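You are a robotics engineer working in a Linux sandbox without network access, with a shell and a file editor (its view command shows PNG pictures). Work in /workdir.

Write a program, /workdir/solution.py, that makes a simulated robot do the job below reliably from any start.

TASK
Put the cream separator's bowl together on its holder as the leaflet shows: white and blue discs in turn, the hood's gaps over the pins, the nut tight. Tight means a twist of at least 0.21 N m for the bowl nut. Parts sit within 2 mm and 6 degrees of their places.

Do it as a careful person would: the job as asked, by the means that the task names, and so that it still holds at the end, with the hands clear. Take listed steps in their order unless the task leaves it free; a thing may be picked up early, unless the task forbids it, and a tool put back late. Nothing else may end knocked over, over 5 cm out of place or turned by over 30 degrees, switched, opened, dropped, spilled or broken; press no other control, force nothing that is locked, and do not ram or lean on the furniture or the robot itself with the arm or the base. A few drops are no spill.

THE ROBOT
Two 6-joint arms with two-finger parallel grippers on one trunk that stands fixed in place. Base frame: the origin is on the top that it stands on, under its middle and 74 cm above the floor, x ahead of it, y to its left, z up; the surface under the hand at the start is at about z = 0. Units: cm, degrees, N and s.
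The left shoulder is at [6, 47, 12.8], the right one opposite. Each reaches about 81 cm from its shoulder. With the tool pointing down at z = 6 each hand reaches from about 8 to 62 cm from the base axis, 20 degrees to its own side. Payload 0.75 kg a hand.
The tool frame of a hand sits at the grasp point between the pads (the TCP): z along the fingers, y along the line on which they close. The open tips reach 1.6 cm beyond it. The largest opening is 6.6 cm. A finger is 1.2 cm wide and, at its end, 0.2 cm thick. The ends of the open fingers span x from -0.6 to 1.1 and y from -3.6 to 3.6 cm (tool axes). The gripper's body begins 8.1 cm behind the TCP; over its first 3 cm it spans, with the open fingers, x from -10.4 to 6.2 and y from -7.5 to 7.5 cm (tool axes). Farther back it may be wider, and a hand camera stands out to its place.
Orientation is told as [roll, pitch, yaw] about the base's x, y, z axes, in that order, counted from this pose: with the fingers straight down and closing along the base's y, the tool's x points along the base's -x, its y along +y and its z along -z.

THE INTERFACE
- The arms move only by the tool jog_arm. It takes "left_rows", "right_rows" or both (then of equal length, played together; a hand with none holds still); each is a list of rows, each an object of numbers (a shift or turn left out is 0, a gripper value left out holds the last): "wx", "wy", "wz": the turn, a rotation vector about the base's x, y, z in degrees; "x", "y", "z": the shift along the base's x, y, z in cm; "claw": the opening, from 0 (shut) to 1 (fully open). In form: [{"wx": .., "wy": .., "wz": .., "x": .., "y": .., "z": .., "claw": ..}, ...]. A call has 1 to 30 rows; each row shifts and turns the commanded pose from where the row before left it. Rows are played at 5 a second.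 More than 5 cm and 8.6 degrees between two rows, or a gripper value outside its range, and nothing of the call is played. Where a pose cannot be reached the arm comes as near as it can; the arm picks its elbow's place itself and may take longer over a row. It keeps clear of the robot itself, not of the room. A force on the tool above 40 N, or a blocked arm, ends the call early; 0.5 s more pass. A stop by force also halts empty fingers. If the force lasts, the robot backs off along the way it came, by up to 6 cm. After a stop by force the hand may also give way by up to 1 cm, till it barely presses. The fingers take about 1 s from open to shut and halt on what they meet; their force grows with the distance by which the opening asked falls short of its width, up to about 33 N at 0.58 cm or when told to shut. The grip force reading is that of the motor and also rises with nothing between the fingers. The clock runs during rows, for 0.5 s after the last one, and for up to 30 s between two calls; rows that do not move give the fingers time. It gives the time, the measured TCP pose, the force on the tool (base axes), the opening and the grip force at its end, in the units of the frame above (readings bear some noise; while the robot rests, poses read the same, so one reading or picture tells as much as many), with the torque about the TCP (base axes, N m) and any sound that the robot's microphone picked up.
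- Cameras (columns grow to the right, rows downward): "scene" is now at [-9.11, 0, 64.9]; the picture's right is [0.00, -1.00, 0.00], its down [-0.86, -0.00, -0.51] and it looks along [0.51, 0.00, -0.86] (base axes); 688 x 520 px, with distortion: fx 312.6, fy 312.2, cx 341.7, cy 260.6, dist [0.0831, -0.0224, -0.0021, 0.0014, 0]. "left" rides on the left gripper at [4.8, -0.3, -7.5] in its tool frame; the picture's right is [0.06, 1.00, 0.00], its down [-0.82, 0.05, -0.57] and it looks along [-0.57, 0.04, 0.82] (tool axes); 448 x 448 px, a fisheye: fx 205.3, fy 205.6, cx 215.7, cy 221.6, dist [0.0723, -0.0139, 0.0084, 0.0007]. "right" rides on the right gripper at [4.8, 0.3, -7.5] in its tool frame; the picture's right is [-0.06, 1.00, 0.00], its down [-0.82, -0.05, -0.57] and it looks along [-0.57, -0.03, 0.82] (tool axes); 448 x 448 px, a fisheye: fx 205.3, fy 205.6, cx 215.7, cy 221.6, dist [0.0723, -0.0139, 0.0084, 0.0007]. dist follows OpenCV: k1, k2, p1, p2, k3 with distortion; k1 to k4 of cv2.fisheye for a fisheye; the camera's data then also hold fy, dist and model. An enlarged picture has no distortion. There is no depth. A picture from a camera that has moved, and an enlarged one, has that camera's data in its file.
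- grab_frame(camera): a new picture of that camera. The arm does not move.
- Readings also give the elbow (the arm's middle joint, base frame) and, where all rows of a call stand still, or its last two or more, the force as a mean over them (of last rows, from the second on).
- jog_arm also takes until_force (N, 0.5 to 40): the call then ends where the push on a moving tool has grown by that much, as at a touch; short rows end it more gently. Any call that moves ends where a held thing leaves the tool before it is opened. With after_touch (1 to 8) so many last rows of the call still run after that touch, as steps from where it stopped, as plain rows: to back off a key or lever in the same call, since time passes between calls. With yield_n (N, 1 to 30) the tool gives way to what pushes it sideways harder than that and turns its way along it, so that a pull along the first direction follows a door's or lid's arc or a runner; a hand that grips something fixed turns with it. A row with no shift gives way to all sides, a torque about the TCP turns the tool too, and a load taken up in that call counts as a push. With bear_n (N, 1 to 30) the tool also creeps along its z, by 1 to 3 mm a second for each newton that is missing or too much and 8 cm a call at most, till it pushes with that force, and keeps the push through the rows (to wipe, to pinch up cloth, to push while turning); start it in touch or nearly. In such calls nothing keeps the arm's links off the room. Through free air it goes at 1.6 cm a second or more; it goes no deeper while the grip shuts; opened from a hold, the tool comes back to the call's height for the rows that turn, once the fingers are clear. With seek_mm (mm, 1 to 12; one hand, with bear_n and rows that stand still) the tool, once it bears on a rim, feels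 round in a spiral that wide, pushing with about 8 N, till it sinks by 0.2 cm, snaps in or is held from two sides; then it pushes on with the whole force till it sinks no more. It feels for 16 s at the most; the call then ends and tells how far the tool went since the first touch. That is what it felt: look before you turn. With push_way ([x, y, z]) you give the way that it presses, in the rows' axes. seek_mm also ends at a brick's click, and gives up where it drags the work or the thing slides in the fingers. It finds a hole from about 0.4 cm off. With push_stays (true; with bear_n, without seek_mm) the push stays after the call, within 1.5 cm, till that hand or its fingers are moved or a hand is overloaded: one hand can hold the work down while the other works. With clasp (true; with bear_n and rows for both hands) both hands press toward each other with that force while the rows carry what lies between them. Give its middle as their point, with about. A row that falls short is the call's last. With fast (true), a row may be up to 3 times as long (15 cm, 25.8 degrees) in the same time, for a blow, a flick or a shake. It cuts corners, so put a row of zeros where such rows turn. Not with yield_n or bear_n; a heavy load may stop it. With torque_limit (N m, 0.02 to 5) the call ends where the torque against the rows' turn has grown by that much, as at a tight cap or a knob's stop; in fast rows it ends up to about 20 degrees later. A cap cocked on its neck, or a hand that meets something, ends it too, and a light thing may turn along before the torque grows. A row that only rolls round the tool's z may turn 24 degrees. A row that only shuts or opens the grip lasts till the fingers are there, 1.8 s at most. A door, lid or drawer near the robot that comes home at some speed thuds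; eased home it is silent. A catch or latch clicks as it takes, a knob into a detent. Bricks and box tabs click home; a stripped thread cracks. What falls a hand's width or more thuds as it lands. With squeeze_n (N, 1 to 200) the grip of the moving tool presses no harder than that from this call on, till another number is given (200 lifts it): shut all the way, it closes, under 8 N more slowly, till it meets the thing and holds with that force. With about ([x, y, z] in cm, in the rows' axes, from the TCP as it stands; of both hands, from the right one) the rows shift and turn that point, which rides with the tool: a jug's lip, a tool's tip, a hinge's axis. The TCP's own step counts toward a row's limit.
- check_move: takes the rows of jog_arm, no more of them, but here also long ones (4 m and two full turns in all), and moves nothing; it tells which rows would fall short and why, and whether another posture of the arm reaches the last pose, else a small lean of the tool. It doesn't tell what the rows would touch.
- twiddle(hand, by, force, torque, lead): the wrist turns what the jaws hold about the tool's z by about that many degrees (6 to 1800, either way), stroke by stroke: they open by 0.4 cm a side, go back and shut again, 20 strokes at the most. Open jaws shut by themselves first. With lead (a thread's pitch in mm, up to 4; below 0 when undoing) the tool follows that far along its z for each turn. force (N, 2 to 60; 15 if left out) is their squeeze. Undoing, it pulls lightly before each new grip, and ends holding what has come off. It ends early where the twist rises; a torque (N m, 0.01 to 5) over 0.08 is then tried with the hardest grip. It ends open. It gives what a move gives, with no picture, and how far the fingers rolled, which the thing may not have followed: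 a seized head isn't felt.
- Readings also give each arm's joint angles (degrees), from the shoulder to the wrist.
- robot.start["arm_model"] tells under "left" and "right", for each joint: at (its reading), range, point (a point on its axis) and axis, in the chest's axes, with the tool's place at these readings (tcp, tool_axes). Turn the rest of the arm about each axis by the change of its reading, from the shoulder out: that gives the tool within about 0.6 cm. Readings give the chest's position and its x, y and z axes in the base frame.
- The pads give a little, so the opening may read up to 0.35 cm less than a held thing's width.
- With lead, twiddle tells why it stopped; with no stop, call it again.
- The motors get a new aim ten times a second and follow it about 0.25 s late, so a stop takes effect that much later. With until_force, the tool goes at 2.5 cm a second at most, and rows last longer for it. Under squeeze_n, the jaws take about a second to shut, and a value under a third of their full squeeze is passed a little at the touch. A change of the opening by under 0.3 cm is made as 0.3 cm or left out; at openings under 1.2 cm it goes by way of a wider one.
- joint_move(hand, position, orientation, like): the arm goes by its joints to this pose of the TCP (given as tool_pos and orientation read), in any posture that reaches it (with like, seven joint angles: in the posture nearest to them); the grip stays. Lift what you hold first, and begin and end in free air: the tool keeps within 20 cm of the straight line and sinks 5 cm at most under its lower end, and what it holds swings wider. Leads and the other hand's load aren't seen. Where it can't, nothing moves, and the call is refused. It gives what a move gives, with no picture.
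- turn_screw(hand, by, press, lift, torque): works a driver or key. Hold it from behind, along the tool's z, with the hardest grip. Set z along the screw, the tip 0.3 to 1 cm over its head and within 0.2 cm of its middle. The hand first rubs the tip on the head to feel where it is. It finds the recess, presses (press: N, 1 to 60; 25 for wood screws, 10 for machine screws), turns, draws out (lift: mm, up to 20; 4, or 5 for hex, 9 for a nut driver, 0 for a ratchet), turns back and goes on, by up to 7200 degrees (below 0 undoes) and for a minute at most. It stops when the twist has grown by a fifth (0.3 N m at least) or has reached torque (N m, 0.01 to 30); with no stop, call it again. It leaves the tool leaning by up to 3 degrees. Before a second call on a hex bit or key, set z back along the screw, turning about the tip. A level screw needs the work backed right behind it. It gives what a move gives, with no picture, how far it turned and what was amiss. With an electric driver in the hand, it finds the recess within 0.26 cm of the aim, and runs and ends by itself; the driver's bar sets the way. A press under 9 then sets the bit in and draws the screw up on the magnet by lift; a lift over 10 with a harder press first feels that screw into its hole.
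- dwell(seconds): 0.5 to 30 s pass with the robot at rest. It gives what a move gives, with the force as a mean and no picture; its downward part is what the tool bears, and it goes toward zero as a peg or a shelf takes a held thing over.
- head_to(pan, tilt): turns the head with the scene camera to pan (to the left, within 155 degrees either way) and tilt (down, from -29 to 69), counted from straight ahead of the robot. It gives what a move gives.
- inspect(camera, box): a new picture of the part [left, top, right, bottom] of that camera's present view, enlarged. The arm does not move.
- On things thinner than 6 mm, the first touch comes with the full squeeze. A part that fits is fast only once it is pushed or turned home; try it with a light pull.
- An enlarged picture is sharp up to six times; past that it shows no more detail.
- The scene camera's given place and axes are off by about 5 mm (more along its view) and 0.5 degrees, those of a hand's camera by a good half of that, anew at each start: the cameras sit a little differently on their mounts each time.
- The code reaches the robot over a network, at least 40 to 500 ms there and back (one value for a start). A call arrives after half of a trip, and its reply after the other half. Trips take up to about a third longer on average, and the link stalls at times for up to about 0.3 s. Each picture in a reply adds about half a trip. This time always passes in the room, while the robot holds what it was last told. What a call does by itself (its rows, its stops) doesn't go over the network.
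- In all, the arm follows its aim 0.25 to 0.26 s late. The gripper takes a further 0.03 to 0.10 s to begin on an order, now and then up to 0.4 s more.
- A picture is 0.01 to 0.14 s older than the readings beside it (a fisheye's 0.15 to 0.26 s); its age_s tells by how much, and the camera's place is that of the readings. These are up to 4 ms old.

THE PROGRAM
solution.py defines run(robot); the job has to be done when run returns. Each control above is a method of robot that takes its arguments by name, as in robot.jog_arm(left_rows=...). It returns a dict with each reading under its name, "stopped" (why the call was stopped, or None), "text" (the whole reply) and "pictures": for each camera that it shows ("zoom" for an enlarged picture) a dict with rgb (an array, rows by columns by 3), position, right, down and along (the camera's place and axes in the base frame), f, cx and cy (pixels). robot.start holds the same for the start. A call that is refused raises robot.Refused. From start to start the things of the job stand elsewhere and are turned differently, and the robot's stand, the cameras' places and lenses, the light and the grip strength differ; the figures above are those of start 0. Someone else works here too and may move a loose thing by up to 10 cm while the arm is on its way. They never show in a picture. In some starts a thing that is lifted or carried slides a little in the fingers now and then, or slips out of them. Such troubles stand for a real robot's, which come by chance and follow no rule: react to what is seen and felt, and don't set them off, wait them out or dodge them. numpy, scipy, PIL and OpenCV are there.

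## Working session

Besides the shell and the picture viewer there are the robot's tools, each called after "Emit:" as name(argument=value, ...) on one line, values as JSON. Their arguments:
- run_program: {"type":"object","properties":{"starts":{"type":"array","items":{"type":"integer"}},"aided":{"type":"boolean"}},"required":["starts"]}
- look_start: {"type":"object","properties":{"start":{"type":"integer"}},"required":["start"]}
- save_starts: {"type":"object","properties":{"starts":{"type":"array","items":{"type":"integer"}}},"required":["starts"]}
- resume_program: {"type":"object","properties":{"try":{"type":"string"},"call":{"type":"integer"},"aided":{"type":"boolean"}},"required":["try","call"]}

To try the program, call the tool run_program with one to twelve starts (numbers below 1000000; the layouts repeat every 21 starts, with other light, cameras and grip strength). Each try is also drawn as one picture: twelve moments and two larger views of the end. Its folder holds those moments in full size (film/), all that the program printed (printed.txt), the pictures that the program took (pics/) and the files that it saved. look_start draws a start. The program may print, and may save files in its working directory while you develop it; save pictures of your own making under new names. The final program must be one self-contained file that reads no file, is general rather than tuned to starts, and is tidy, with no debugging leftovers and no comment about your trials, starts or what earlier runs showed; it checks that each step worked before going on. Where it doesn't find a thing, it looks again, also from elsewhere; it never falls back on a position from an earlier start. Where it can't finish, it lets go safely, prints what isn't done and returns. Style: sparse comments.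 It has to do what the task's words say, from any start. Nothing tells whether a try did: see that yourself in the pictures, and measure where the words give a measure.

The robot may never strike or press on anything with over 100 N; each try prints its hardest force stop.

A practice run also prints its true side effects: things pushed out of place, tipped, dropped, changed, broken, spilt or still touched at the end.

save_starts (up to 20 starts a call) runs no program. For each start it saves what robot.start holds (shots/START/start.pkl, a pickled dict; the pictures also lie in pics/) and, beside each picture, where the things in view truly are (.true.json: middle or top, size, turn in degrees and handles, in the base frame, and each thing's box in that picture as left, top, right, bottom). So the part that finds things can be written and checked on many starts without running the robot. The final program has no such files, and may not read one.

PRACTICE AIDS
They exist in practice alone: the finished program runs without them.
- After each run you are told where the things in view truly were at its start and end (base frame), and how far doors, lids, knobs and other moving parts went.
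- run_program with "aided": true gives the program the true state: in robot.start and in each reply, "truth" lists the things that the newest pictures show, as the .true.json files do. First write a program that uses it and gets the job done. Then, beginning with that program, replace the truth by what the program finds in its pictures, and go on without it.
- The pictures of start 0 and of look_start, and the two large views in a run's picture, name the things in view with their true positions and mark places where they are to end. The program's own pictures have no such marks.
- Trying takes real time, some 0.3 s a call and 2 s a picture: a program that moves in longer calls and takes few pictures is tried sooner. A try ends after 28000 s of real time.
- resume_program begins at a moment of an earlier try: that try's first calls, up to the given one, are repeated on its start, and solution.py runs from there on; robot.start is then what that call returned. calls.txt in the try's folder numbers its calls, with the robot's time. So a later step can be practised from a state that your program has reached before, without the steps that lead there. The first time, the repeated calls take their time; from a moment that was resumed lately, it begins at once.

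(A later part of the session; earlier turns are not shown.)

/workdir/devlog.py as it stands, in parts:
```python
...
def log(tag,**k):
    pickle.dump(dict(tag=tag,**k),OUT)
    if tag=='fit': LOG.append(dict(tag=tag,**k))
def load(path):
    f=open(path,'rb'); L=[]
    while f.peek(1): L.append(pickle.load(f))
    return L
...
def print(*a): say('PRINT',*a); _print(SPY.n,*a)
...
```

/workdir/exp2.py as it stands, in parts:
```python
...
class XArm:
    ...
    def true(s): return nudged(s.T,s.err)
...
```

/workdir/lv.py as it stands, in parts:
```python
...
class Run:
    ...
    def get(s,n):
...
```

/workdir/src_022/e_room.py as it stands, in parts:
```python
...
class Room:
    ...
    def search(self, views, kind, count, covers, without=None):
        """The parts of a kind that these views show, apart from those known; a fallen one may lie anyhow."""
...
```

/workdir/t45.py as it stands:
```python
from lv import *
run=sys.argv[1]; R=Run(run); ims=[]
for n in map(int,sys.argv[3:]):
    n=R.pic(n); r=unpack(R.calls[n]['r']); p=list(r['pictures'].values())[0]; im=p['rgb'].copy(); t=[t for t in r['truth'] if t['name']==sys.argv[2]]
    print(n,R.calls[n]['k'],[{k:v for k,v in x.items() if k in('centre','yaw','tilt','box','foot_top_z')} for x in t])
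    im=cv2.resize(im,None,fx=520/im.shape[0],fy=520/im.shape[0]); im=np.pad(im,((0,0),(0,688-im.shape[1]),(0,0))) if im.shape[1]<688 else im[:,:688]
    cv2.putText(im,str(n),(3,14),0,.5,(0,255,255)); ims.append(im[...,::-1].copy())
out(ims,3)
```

```bash
cd /workdir && python3 - <<'E'
import glob,json
for d in sorted(glob.glob('shots/*'),key=lambda d:int(d.split('/')[-1])):
    out={}
    for f in glob.glob(d+'/pics/*.true.json')+glob.glob(d+'/*.true.json'):
        j=json.load(open(f)); j=j if isinstance(j,list) else j.get('things',j)
        for t in j:
            if t['name'] in('bowl rest','bowl base'): out[t['name']]=(t.get('centre') or t.get('middle'),t.get('yaw'))
    print(d,out)
E
python3 t45.py 022_start79 "white disc" 144 149 151 | cut -c1-400
```

```text
shots/0 {'bowl base': ([3.8, 29.4, 5.3], 47.0)}
shots/1 {'bowl base': ([30.9, 38.5, 5.3], -97.0)}
shots/2 {'bowl base': ([14.4, 30.0, 5.5], 121.0)}
shots/3 {'bowl base': ([24.0, 53.7, 5.3], -178.0)}
shots/4 {'bowl base': ([43.4, 29.9, 5.3], -148.0)}
shots/5 {'bowl base': ([43.0, 45.5, 5.3], -8.0)}
shots/6 {'bowl base': ([37.6, 36.8, 5.3], 47.0)}
shots/7 {'bowl base': ([21.9, 47.4, 5.5], -24.0)}
shots/8 {'bowl base': ([41.4, 39.2, 5.3], 14.0)}
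shots/9 {'bowl base': ([26.3, 44.3, 5.3], -5.0)}
shots/10 {'bowl base': ([17.4, 55.6, 5.3], -113.0)}
shots/11 {'bowl base': ([12.3, 35.0, 5.2], -112.0)}
shots/12 {'bowl base': ([42.1, 42.7, 5.3], -143.0)}
shots/13 {'bowl base': ([40.7, 36.8, 5.3], -124.0)}
shots/14 {'bowl base': ([38.6, 44.5, 5.3], 162.0)}
shots/15 {'bowl base': ([25.7, 58.7, 5.3], 32.0), 'bowl rest': ([26.5, 48.0, 1.0], -90.0)}
shots/16 {'bowl base': ([31.2, 36.3, 5.3], -116.0)}
shots/17 {'bowl base': ([30.0, 48.9, 5.3], 35.0)}
shots/18 {'bowl base': ([46.1, 39.6, 5.3], -175.0)}
shots/19 {'bowl base': ([21.1, 43.3, 5.3], -71.0)}
144 {'camera': 'right'} [{'centre': [15.3, 3.0, 3.0], 'yaw': -96.0, 'tilt': 0, 'foot_top_z': [2.0, 4.0]}, {'centre': [21.7, -10.2, 13.4], 'yaw': -57.0, 'tilt': 2, 'foot_top_z': [12.3, 14.5]}, {'centre': [22.8, -33.0, 3.0], 'yaw': -93.0, 'tilt': 0, 'foot_top_z': [2.0, 4.0]}, {'centre': [23.2, -23.8, 3.0], 'yaw': -93.0, 'tilt': 0, 'foot_top_z': [2.0, 4.0]}, {'centre': [25.4, 11.2, 3.0], 'yaw': -96.0
147 {'camera': 'right'} [{'centre': [15.3, 3.0, 3.0], 'yaw': -96.0, 'tilt': 0, 'foot_top_z': [2.0, 4.0]}, {'centre': [21.7, -10.2, 8.1], 'yaw': -60.0, 'tilt': 28, 'foot_top_z': [5.3, 11.0]}, {'centre': [22.8, -33.0, 3.0], 'yaw': -93.0, 'tilt': 0, 'foot_top_z': [2.0, 4.0]}, {'centre': [23.2, -23.8, 3.0], 'yaw': -93.0, 'tilt': 0, 'foot_top_z': [2.0, 4.0]}, {'centre': [25.4, 11.2, 3.0], 'yaw': -96.0,
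151 {'camera': 'right'} [{'centre': [15.3, 3.0, 3.0], 'yaw': -96.0, 'tilt': 0, 'foot_top_z': [2.0, 4.0]}, {'centre': [21.3, -9.8, 8.1], 'yaw': -78.0, 'tilt': 33, 'foot_top_z': [4.9, 11.2]}, {'centre': [22.8, -33.0, 3.0], 'yaw': -93.0, 'tilt': 0, 'foot_top_z': [2.0, 4.0]}, {'centre': [23.2, -23.8, 3.0], 'yaw': -93.0, 'tilt': 0, 'foot_top_z': [2.0, 4.0]}, {'centre': [25.4, 11.2, 3.0], 'yaw': -96.0, 
```

View /workdir/pics/a.png

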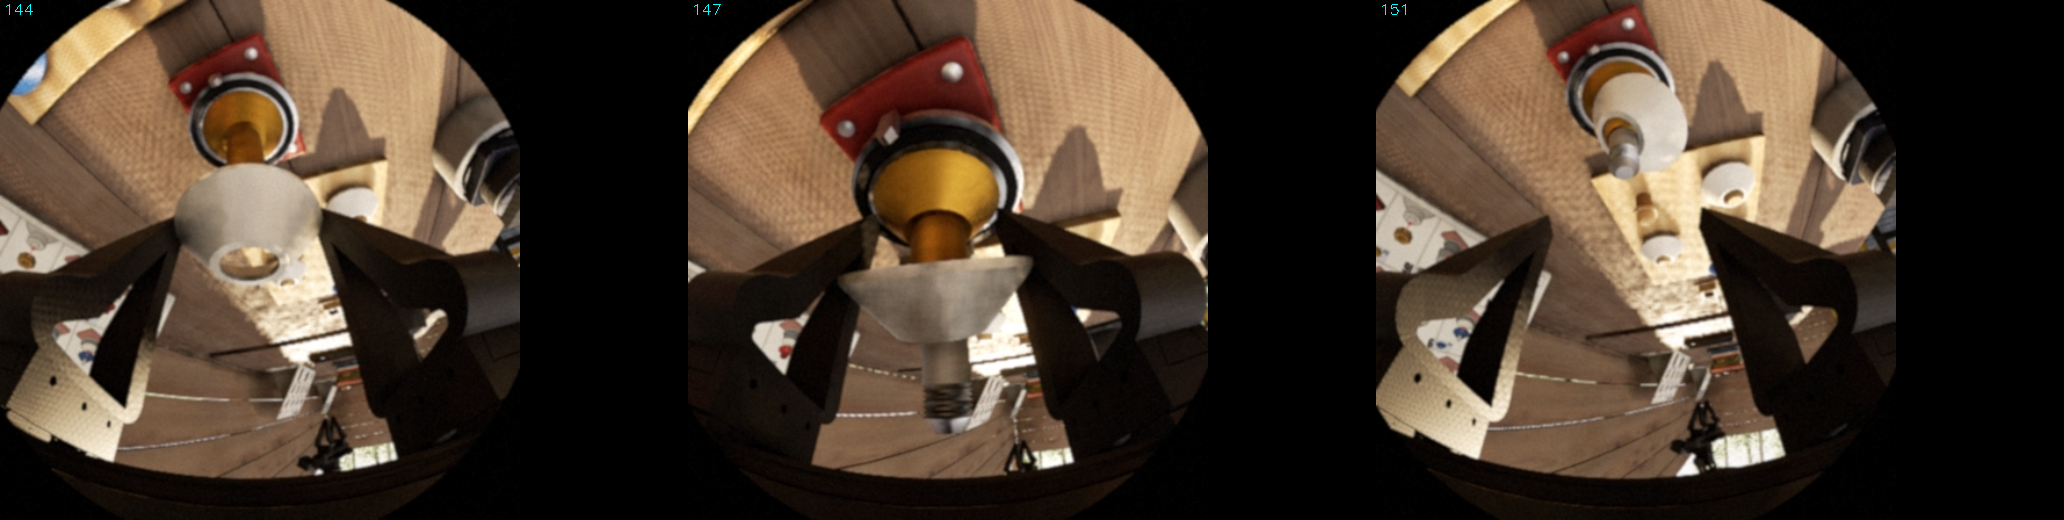

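```bash
cd /workdir && cat > st1.py <<'E'
import glob,re,numpy as np,collections
snag=collections.Counter(); tot=collections.Counter(); Ls=collections.defaultdict(list)
for f in sorted(glob.glob('runs/0[12]*/log.txt')):
    run=f.split('/')[1]
    if run<'016': continue
    last=None
    for l in open(f):
        m=re.search(r'watch#(\d+).*held (.*?) s[\d.]+ L[\d.]+ .* t([\d.]+) true (\[.*?\]) err.* t(\d+)',l)
        if m: prev,last=last,(m.group(2),m.group(1),m.group(4),m.group(3),m.group(5))
        m=re.search(r'lowered to ([\d.]+) \(.*\): (\S+) (\[.*\])',l)
        if m and last:
            k=last[0]; tot[k]+=1
            if m.group(2)=='None' or float(m.group(2))>float(m.group(1))+(.45 if 'disc' in k or k in('cone','ring') else .85):
                snag[k]+=1; print(run,l.strip()[:70],last if m.group(2)=='None' else prev)
        m=re.search(r'seated (\w+) (.*?) s[\d.]+ L([\d.]+) .* err \[(.*?)\] y\S+ t(\d+)',l)
        if m:
            e=np.array(m.group(4).split(),float); good=abs(e[2])<.6 and int(m.group(5))<6
            Ls[m.group(2),m.group(1),bool(good)].append(float(m.group(3)))
print(tot,snag)
for k,v in sorted(Ls.items()): print(k,len(v),np.round(np.sort(v)[:8],2),np.round(np.sort(v)[-3:],2))
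E
python3 st1.py
```

```text
016_start25 184 292s lowered to 4.54 (0, 0, 0): 5.14 [1.2, -2.4, 3.0] ('blue disc', '182', '[26.3, -4.7, 13.5]', '0.3', '0')
016_start37 129 225s lowered to 1.00 (0, 0, 0): 2.48 [1.6, -8.2, 13.0] ('base', '127', '[21.4, -9.8, 8.5]', '0.1', '0')
016_start38 494 684s lowered to 3.10 (0, 0, 0): 4.12 [-1.0, -1.6, 8.8] ('hood', '492', '[26.7, 0.1, 9.4]', '0.1', '1')
016_start38 517 707s lowered to 3.10 (7, 0, 0): 5.49 [-3.8, -4.7, 16.2] ('hood', '514', '[26.7, 0.1, 9.6]', '0.4', '1')
016_start38 534 723s lowered to 3.10 (-7, 0, 0): 5.41 [-4.2, -5.6, 18.1] ('hood', '532', '[26.7, 0.2, 9.3]', '0.2', '1')
016_start38 557 746s lowered to 3.10 (14, 0, 0): 4.28 [-2.2, -7.3, 15.3] ('hood', '555', '[26.6, 0.1, 9.6]', '0.3', '1')
016_start38 571 762s lowered to 3.10 (-14, 0, 0): 4.34 [-3.2, -2.7, 15.1] ('hood', '569', '[26.7, 0.1, 9.4]', '0.0', '1')
016_start38 601 792s lowered to 3.10 (0, 0, 0): 4.94 [-2.9, -5.5, 16.5] ('hood', '599', '[26.8, 0.2, 9.4]', '0.1', '1')
017_start37 52 103s lowered to 1.00 (0, 0, 0): 2.34 [-1.0, -1.2, 13.4] ('base', '48', '[21.5, -10.1, 8.6]', '0.2', '1')
017_start37 61 113s lowered to 1.00 (0, 0, 0): 2.55 [-0.5, 0.9, 13.2] ('base', '57', '[21.5, -10.1, 8.6]', '0.1', '0')
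017_start37 85 140s lowered to 1.00 (0, 0.2, 0): 2.55 [0.9, 2.3, 11.0] ('base', '80', '[21.6, -9.7, 8.3]', '0.2', '1')
017_start37 95 151s lowered to 1.00 (0, -0.2, 0): 2.42 [-0.3, -3.1, 10.5] ('base', '91', '[21.7, -10.5, 8.6]', '0.3', '1')
017_start37 112 171s lowered to 1.00 (0, 0, 0.2): 2.41 [0.2, -5.1, 10.7] ('base', '108', '[21.6, -10.4, 8.7]', '0.5', '0')
017_start37 123 184s lowered to 1.00 (0, 0, -0.2): 2.42 [0.2, -4.6, 9.8] ('base', '119', '[22.0, -10.3, 8.7]', '0.5', '1')
017_start37 146 211s lowered to 1.00 (6, 0, 0): 2.24 [-2.0, 3.6, 11.2] ('base', '140', '[21.5, -9.9, 8.5]', '0.3', '1')
017_start44 295 465s lowered to 5.22 (0, 0, 0): None [0.2, 2.4, 4.9] ('blue disc', '295', '[26.5, -5.1, 5.0]', '0.6', '4')
017_start44 527 820s lowered to 3.10 (0, 0, 0): 3.97 [-1.9, -0.8, 10.1] ('hood', '522', '[26.7, -5.0, 9.7]', '0.1', '1')
018_start38 458 667s lowered to 3.10 (0, 0, 0): 4.92 [-2.2, -0.7, 14.4] ('hood', '456', '[26.7, 0.1, 9.1]', '0.3', '1')
018_start38 469 678s lowered to 3.10 (0, 0, 0): 4.49 [-2.1, 0.1, 11.8] ('hood', '467', '[26.7, 0.1, 9.0]', '0.2', '1')
018_start38 481 690s lowered to 3.10 (0, 1.5, 0): 4.19 [-2.3, -3.3, 13.4] ('hood', '479', '[26.7, -0.1, 9.0]', '1.6', '2')
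018_start38 489 698s lowered to 3.10 (0, -1.5, 0): 5.4 [-1.7, -5.0, 15.9] ('hood', '487', '[26.7, 0.2, 9.2]', '1.5', '1')
018_start38 498 707s lowered to 3.10 (1.5, 0, 0): 4.59 [-2.1, -2.7, 10.8] ('hood', '496', '[26.5, 0.1, 9.2]', '1.6', '2')
018_start38 509 718s lowered to 3.10 (-1.5, 0, 0): 4.61 [-2.4, -2.2, 11.4] ('hood', '507', '[26.7, 0.2, 9.0]', '1.7', '2')
018_start38 522 731s lowered to 3.10 (0, 0, 6): 5.4 [-4.0, -6.2, 19.3] ('hood', '520', '[26.8, 0.2, 8.9]', '0.2', '1')
018_start38 534 744s lowered to 3.10 (0, 0, -6): 4.05 [-1.4, -1.8, 9.1] ('hood', '532', '[26.7, 0.2, 9.1]', '0.1', '1')
018_start43 302 573s lowered to 6.24 (0, 0, 0): 6.71 [-0.1, 0.3, 7.4] ('white disc', '300', '[21.5, -9.9, 13.3]', '0.3', '1')
018_start43 436 815s lowered to 3.10 (0, 0, 0): 4.01 [-3.0, -3.0, 16.3] ('hood', '434', '[21.5, -9.8, 8.7]', '0.3', '0')
018_start43 441 822s lowered to 3.10 (0, 0, 0): 4.0 [-2.5, -4.0, 15.0] ('hood', '438', '[21.4, -9.8, 8.8]', '0.1', '0')
018_start43 449 833s lowered to 3.10 (0, 1.5, 0): 4.05 [-2.5, -3.1, 17.4] ('hood', '447', '[21.4, -9.9, 8.7]', '1.9', '2')
018_start43 456 843s lowered to 3.10 (0, -1.5, 0): 4.32 [-2.6, -4.9, 18.1] ('hood', '454', '[21.4, -9.8, 8.8]', '1.6', '1')
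018_start43 465 856s lowered to 3.10 (1.5, 0, 0): 3.99 [-1.4, -4.9, 15.3] ('hood', '463', '[21.4, -9.9, 8.7]', '1.8', '2')
018_start48 54 103s lowered to 1.00 (0, 0, 0): 2.82 [1.5, -2.6, 13.8] ('base', '52', '[21.7, -9.9, 8.4]', '0.3', '0')
018_start49 489 671s lowered to 3.10 (0, 0, 0): 4.41 [-1.3, -1.6, 11.4] ('hood', '487', '[26.6, 0.2, 8.9]', '0.4', '0')
018_start56 472 728s lowered to 3.10 (0, 0, 0): 4.84 [-0.8, -0.7, 17.2] ('hood', '470', '[26.5, -4.9, 9.2]', '0.1', '1')
018_start56 491 750s lowered to 3.10 (0, 0, 0): 4.28 [-1.3, -0.5, 12.4] ('hood', '489', '[26.7, -4.9, 9.2]', '0.3', '1')
019_start37 71 138s lowered to 1.00 (0, 0, 0): 2.49 [1.0, 1.1, 9.4] ('base', '69', '[21.6, -10.1, 8.7]', '0.5', '1')
019_start37 78 145s lowered to 1.00 (0, 0, 0): 2.45 [-0.9, -0.7, 12.1] ('base', '76', '[21.5, -10.1, 8.5]', '0.3', '1')
019_start37 88 156s lowered to 1.00 (0, 1.5, 0): 2.26 [-1.4, 3.6, 13.0] ('base', '86', '[21.6, -10.1, 8.6]', '1.4', '1')
019_start37 105 176s lowered to 1.00 (0, -1.5, 0): 2.61 [-1.4, 0.9, 10.1] ('base', '101', '[21.5, -10.1, 8.5]', '1.4', '2')
019_start37 114 186s lowered to 1.00 (1.5, 0, 0): 2.68 [-1.4, 1.5, 11.4] ('base', '112', '[21.7, -10.3, 8.8]', '1.3', '1')
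019_start37 127 202s lowered to 1.00 (-1.5, 0, 0): None [-1.5, 0.1, 4.8] ('base', '127', '[21.3, -10.0, 6.8]', '1.8', '3')
019_start37 144 225s lowered to 1.00 (0, 0, 0): None [0.0, -0.3, 4.2] ('base', '144', '[21.3, -10.0, 6.8]', '0.3', '2')
019_start48 452 653s lowered to 3.10 (0, 0, 0): 4.02 [-0.7, -2.4, 13.6] ('hood', '450', '[21.6, -9.9, 9.2]', '0.2', '1')
019_start52 421 603s lowered to 3.10 (0, 0, 0): 3.99 [-2.4, -3.5, 8.2] ('hood', '419', '[26.6, 5.2, 9.4]', '0.2', '0')
019_start52 426 608s lowered to 3.10 (0, 0, 0): 4.74 [-1.3, 0.3, 13.1] ('hood', '423', '[26.6, 5.1, 9.2]', '0.2', '0')
019_start57 297 581s lowered to 5.46 (0, 0, 0): None [1.9, -2.4, 8.9] ('white disc', '297', '[26.6, 5.0, 7.5]', '0.5', '180')
019_start57 333 652s lowered to 5.46 (0, 0, 0): None [-0.4, 0.1, 1.4] ('white disc', '332', '[26.6, 5.0, 11.6]', '0.6', '176')
019_start57 361 713s lowered to 5.90 (0, 0, 0): None [-2.5, -4.5, 0.7] ('blue disc', '360', '[26.6, 4.9, 13.5]', '0.4', '1')
019_start57 389 762s lowered to 6.24 (0, 0, 0): None [-1.3, -2.4, 0.7] ('white disc', '388', '[26.5, 5.1, 13.5]', '0.3', '1')
019_start57 432 844s lowered to 6.24 (0, 0, 0): None [0.2, -0.1, 1.5] ('white disc', '431', '[26.6, 5.0, 13.6]', '0.2', '1')
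019_start57 467 904s lowered to 6.58 (0, 0, 0): 8.33 [-1.6, 0.7, 18.2] ('blue disc', '465', '[26.5, 5.0, 13.5]', '0.1', '0')
019_start57 606 1178s lowered to 6.48 (0, 0, 0): None [-2.9, 6.1, -1.0] ('blue disc', '601', '[26.7, 4.7, 14.0]', '17.1', '162')
019_start57 672 1305s lowered to 6.48 (0, 0, 0): None [-1.8, 4.3, -0.7] ('blue disc', '671', '[26.6, 5.0, 13.6]', '0.3', '0')
020_start61 435 894s lowered to 3.10 (0, 0, 0): 4.11 [-1.0, -0.5, 12.4] ('hood', '433', '[26.7, -4.9, 8.7]', '1.0', '1')
020_start61 448 913s lowered to 3.10 (0, 0, 0): 4.05 [-0.5, -1.0, 11.8] ('hood', '446', '[26.6, -5.0, 8.7]', '0.2', '0')
020_start61 463 933s lowered to 3.10 (0, 1.5, 0): 4.11 [-1.5, -1.2, 13.5] ('hood', '461', '[26.7, -5.0, 8.8]', '1.6', '2')
020_start61 507 998s lowered to 11.15 (0, 0, 0): 12.02 [-0.6, 0.3, 12.5] ('nut', '505', '[26.6, -4.9, 12.8]', '0.5', '1')
020_start64 353 894s lowered to 5.90 (0, 0, 0): 7.15 [0.3, -0.7, 7.7] ('blue disc', '351', '[21.5, -9.9, 13.9]', '0.1', '4')
020_start65 531 1420s lowered to 5.22 (0, 0, 0): 6.74 [-0.1, 3.1, 11.6] ('blue disc', '529', '[26.4, -5.2, 13.9]', '0.3', '3')
020_start65 601 1536s lowered to 5.90 (0, 0, 0): 6.68 [0.2, -0.7, 3.2] ('blue disc', '599', '[26.4, -4.7, 14.0]', '0.2', '6')
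020_start67 516 1622s lowered to 5.56 (0, 0, 0): 6.33 [0.3, -1.8, 3.5] ('white disc', '514', '[26.5, -5.1, 13.6]', '0.2', '1')
020_start67 528 1639s lowered to 5.56 (0, 0, 0): None [0.7, -2.3, 11.3] ('white disc', '528', '[26.4, -5.1, 8.2]', '1.0', '26')
020_start69 132 334s lowered to 3.60 (0, 0, 0): None [0.6, 1.7, 7.1] ('ring', '132', '[21.4, -10.1, 3.6]', '0.4', '2')
021_start71 248 489s lowered to 4.20 (0, 0, 0): None [-0.3, 2.3, 5.6] ('white disc', '248', '[26.4, -4.9, 7.8]', '0.7', '22')
021_start79 174 334s lowered to 4.20 (0, 0, 0): 4.81 [-0.3, -3.6, 4.7] ('white disc', '172', '[21.7, -10.2, 13.4]', '0.6', '1')
021_start79 460 819s lowered to 6.24 (0, 0, 0): 7.49 [-1.0, 0.5, 10.0] ('white disc', '458', '[21.7, -10.3, 13.5]', '0.3', '0')
021_start79 467 828s lowered to 6.24 (0, 0, 0): 7.79 [-0.2, 0.6, 10.0] ('white disc', '465', '[21.7, -10.4, 13.6]', '0.1', '1')
021_start79 481 846s lowered to 6.24 (0, 0, 0): 7.74 [1.1, 4.8, 8.4] ('white disc', '479', '[21.6, -10.4, 13.6]', '0.3', '1')
021_start79 486 855s lowered to 6.24 (0, 0, 0): None [0.1, 0.2, 0.1] ('white disc', '485', '[21.6, -10.8, 13.3]', '0.1', '6')
021_start79 1117 2578s lowered to 6.92 (0, 0, 0): 7.56 [-0.5, -1.3, 7.1] ('white disc', '1115', '[21.7, -10.3, 13.4]', '0.5', '0')
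021_start79 1121 2584s lowered to 6.92 (0, 0, 0): 7.56 [-0.6, -1.2, 8.5] ('white disc', '1119', '[21.6, -10.3, 13.7]', '0.2', '0')
021_start79 1133 2600s lowered to 6.92 (0, 0, 0): 7.58 [-0.8, 0.5, 8.7] ('white disc', '1131', '[21.7, -10.4, 13.5]', '0.2', '1')
021_start79 1152 2624s lowered to 6.92 (0, 0, 0): 7.59 [-0.1, 0.5, 8.3] ('white disc', '1146', '[21.7, -10.6, 13.7]', '7.1', '7')
021_start79 1163 2638s lowered to 6.92 (0, 0, 0): 7.55 [0.7, -2.1, 8.7] ('white disc', '1161', '[21.6, -10.3, 13.6]', '0.1', '0')
021_start79 1169 2646s lowered to 6.92 (0, 0, 0): 7.56 [-0.7, 0.6, 7.8] ('white disc', '1167', '[21.7, -10.2, 13.5]', '0.3', '0')
021_start79 1180 2661s lowered to 6.92 (0, 0, 0): None [-0.3, -1.7, 4.5] ('white disc', '1180', '[21.5, -9.9, 8.2]', '0.7', '17')
022_start100 122 218s lowered to 3.50 (0, 0, 0): 4.08 [-0.4, 1.5, 4.8] ('cone', '120', '[21.4, -10.0, 15.5]', '0.2', '0')
022_start100 465 719s lowered to 3.10 (0, 0, 0): 4.18 [-1.6, -1.6, 15.0] ('hood', '463', '[21.6, -9.9, 9.2]', '0.2', '0')
022_start79 145 292s lowered to 4.20 (0, 0, 0): None [0.0, -1.3, -0.4] ('white disc', '144', '[21.7, -10.2, 13.4]', '0.8', '2')
022_start79 396 684s lowered to 6.92 (0, 0, 0): 7.53 [-1.6, 1.8, 3.3] ('white disc', '394', '[21.7, -10.1, 13.4]', '0.4', '2')
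022_start94 144 298s lowered to 4.20 (0, 0, 0): 5.17 [1.4, -1.8, 3.1] ('white disc', '142', '[26.6, 5.2, 13.7]', '1.2', '8')
022_start94 270 503s lowered to 5.56 (0, 0, 0): 6.2 [0.9, -1.5, 4.0] ('white disc', '268', '[26.6, 5.3, 13.9]', '0.7', '2')
Counter({'white disc': 273, 'blue disc': 215, 'base': 83, 'hood': 76, 'ring': 65, 'cone': 53, 'top disc': 48, 'nut': 47}) Counter({'hood': 30, 'white disc': 24, 'base': 16, 'blue disc': 9, 'nut': 1, 'ring': 1, 'cone': 1})
('base', 'False', True) 1 [0.56] [0.56]
('base', 'True', True) 42 [0.57 0.58 0.59 0.59 0.6  0.61 0.61 0.61] [0.69 0.69 0.7 ]
('blue disc', 'False', False) 3 [0.   0.08 0.2 ] [0.   0.08 0.2 ]
('blue disc', 'True', False) 2 [0.49 0.6 ] [0.49 0.6 ]
('blue disc', 'True', True) 157 [0.4  0.71 0.71 0.72 0.72 0.74 0.74 0.74] [0.95 0.95 0.95]
('cone', 'True', True) 40 [0.51 0.63 0.63 0.64 0.65 0.66 0.69 0.69] [0.79 0.79 0.81]
('hood', 'False', True) 1 [0.54] [0.54]
('hood', 'True', True) 36 [0.74 0.74 0.75 0.76 0.77 0.77 0.78 0.78] [0.83 0.85 0.85]
('nut', 'False', True) 1 [0.5] [0.5]
('nut', 'True', True) 35 [0.73 0.76 0.78 0.79 0.79 0.8  0.81 0.81] [0.87 0.88 0.88]
('top disc', 'True', True) 37 [0.65 0.65 0.65 0.66 0.67 0.68 0.68 0.68] [0.79 0.79 0.81]
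('white disc', 'False', False) 4 [0.   0.01 0.05 0.25] [0.01 0.05 0.25]
('white disc', 'True', False) 2 [0.38 0.56] [0.38 0.56]
('white disc', 'True', True) 195 [0.61 0.82 0.83 0.84 0.84 0.85 0.85 0.87] [0.98 0.98 0.99]
```

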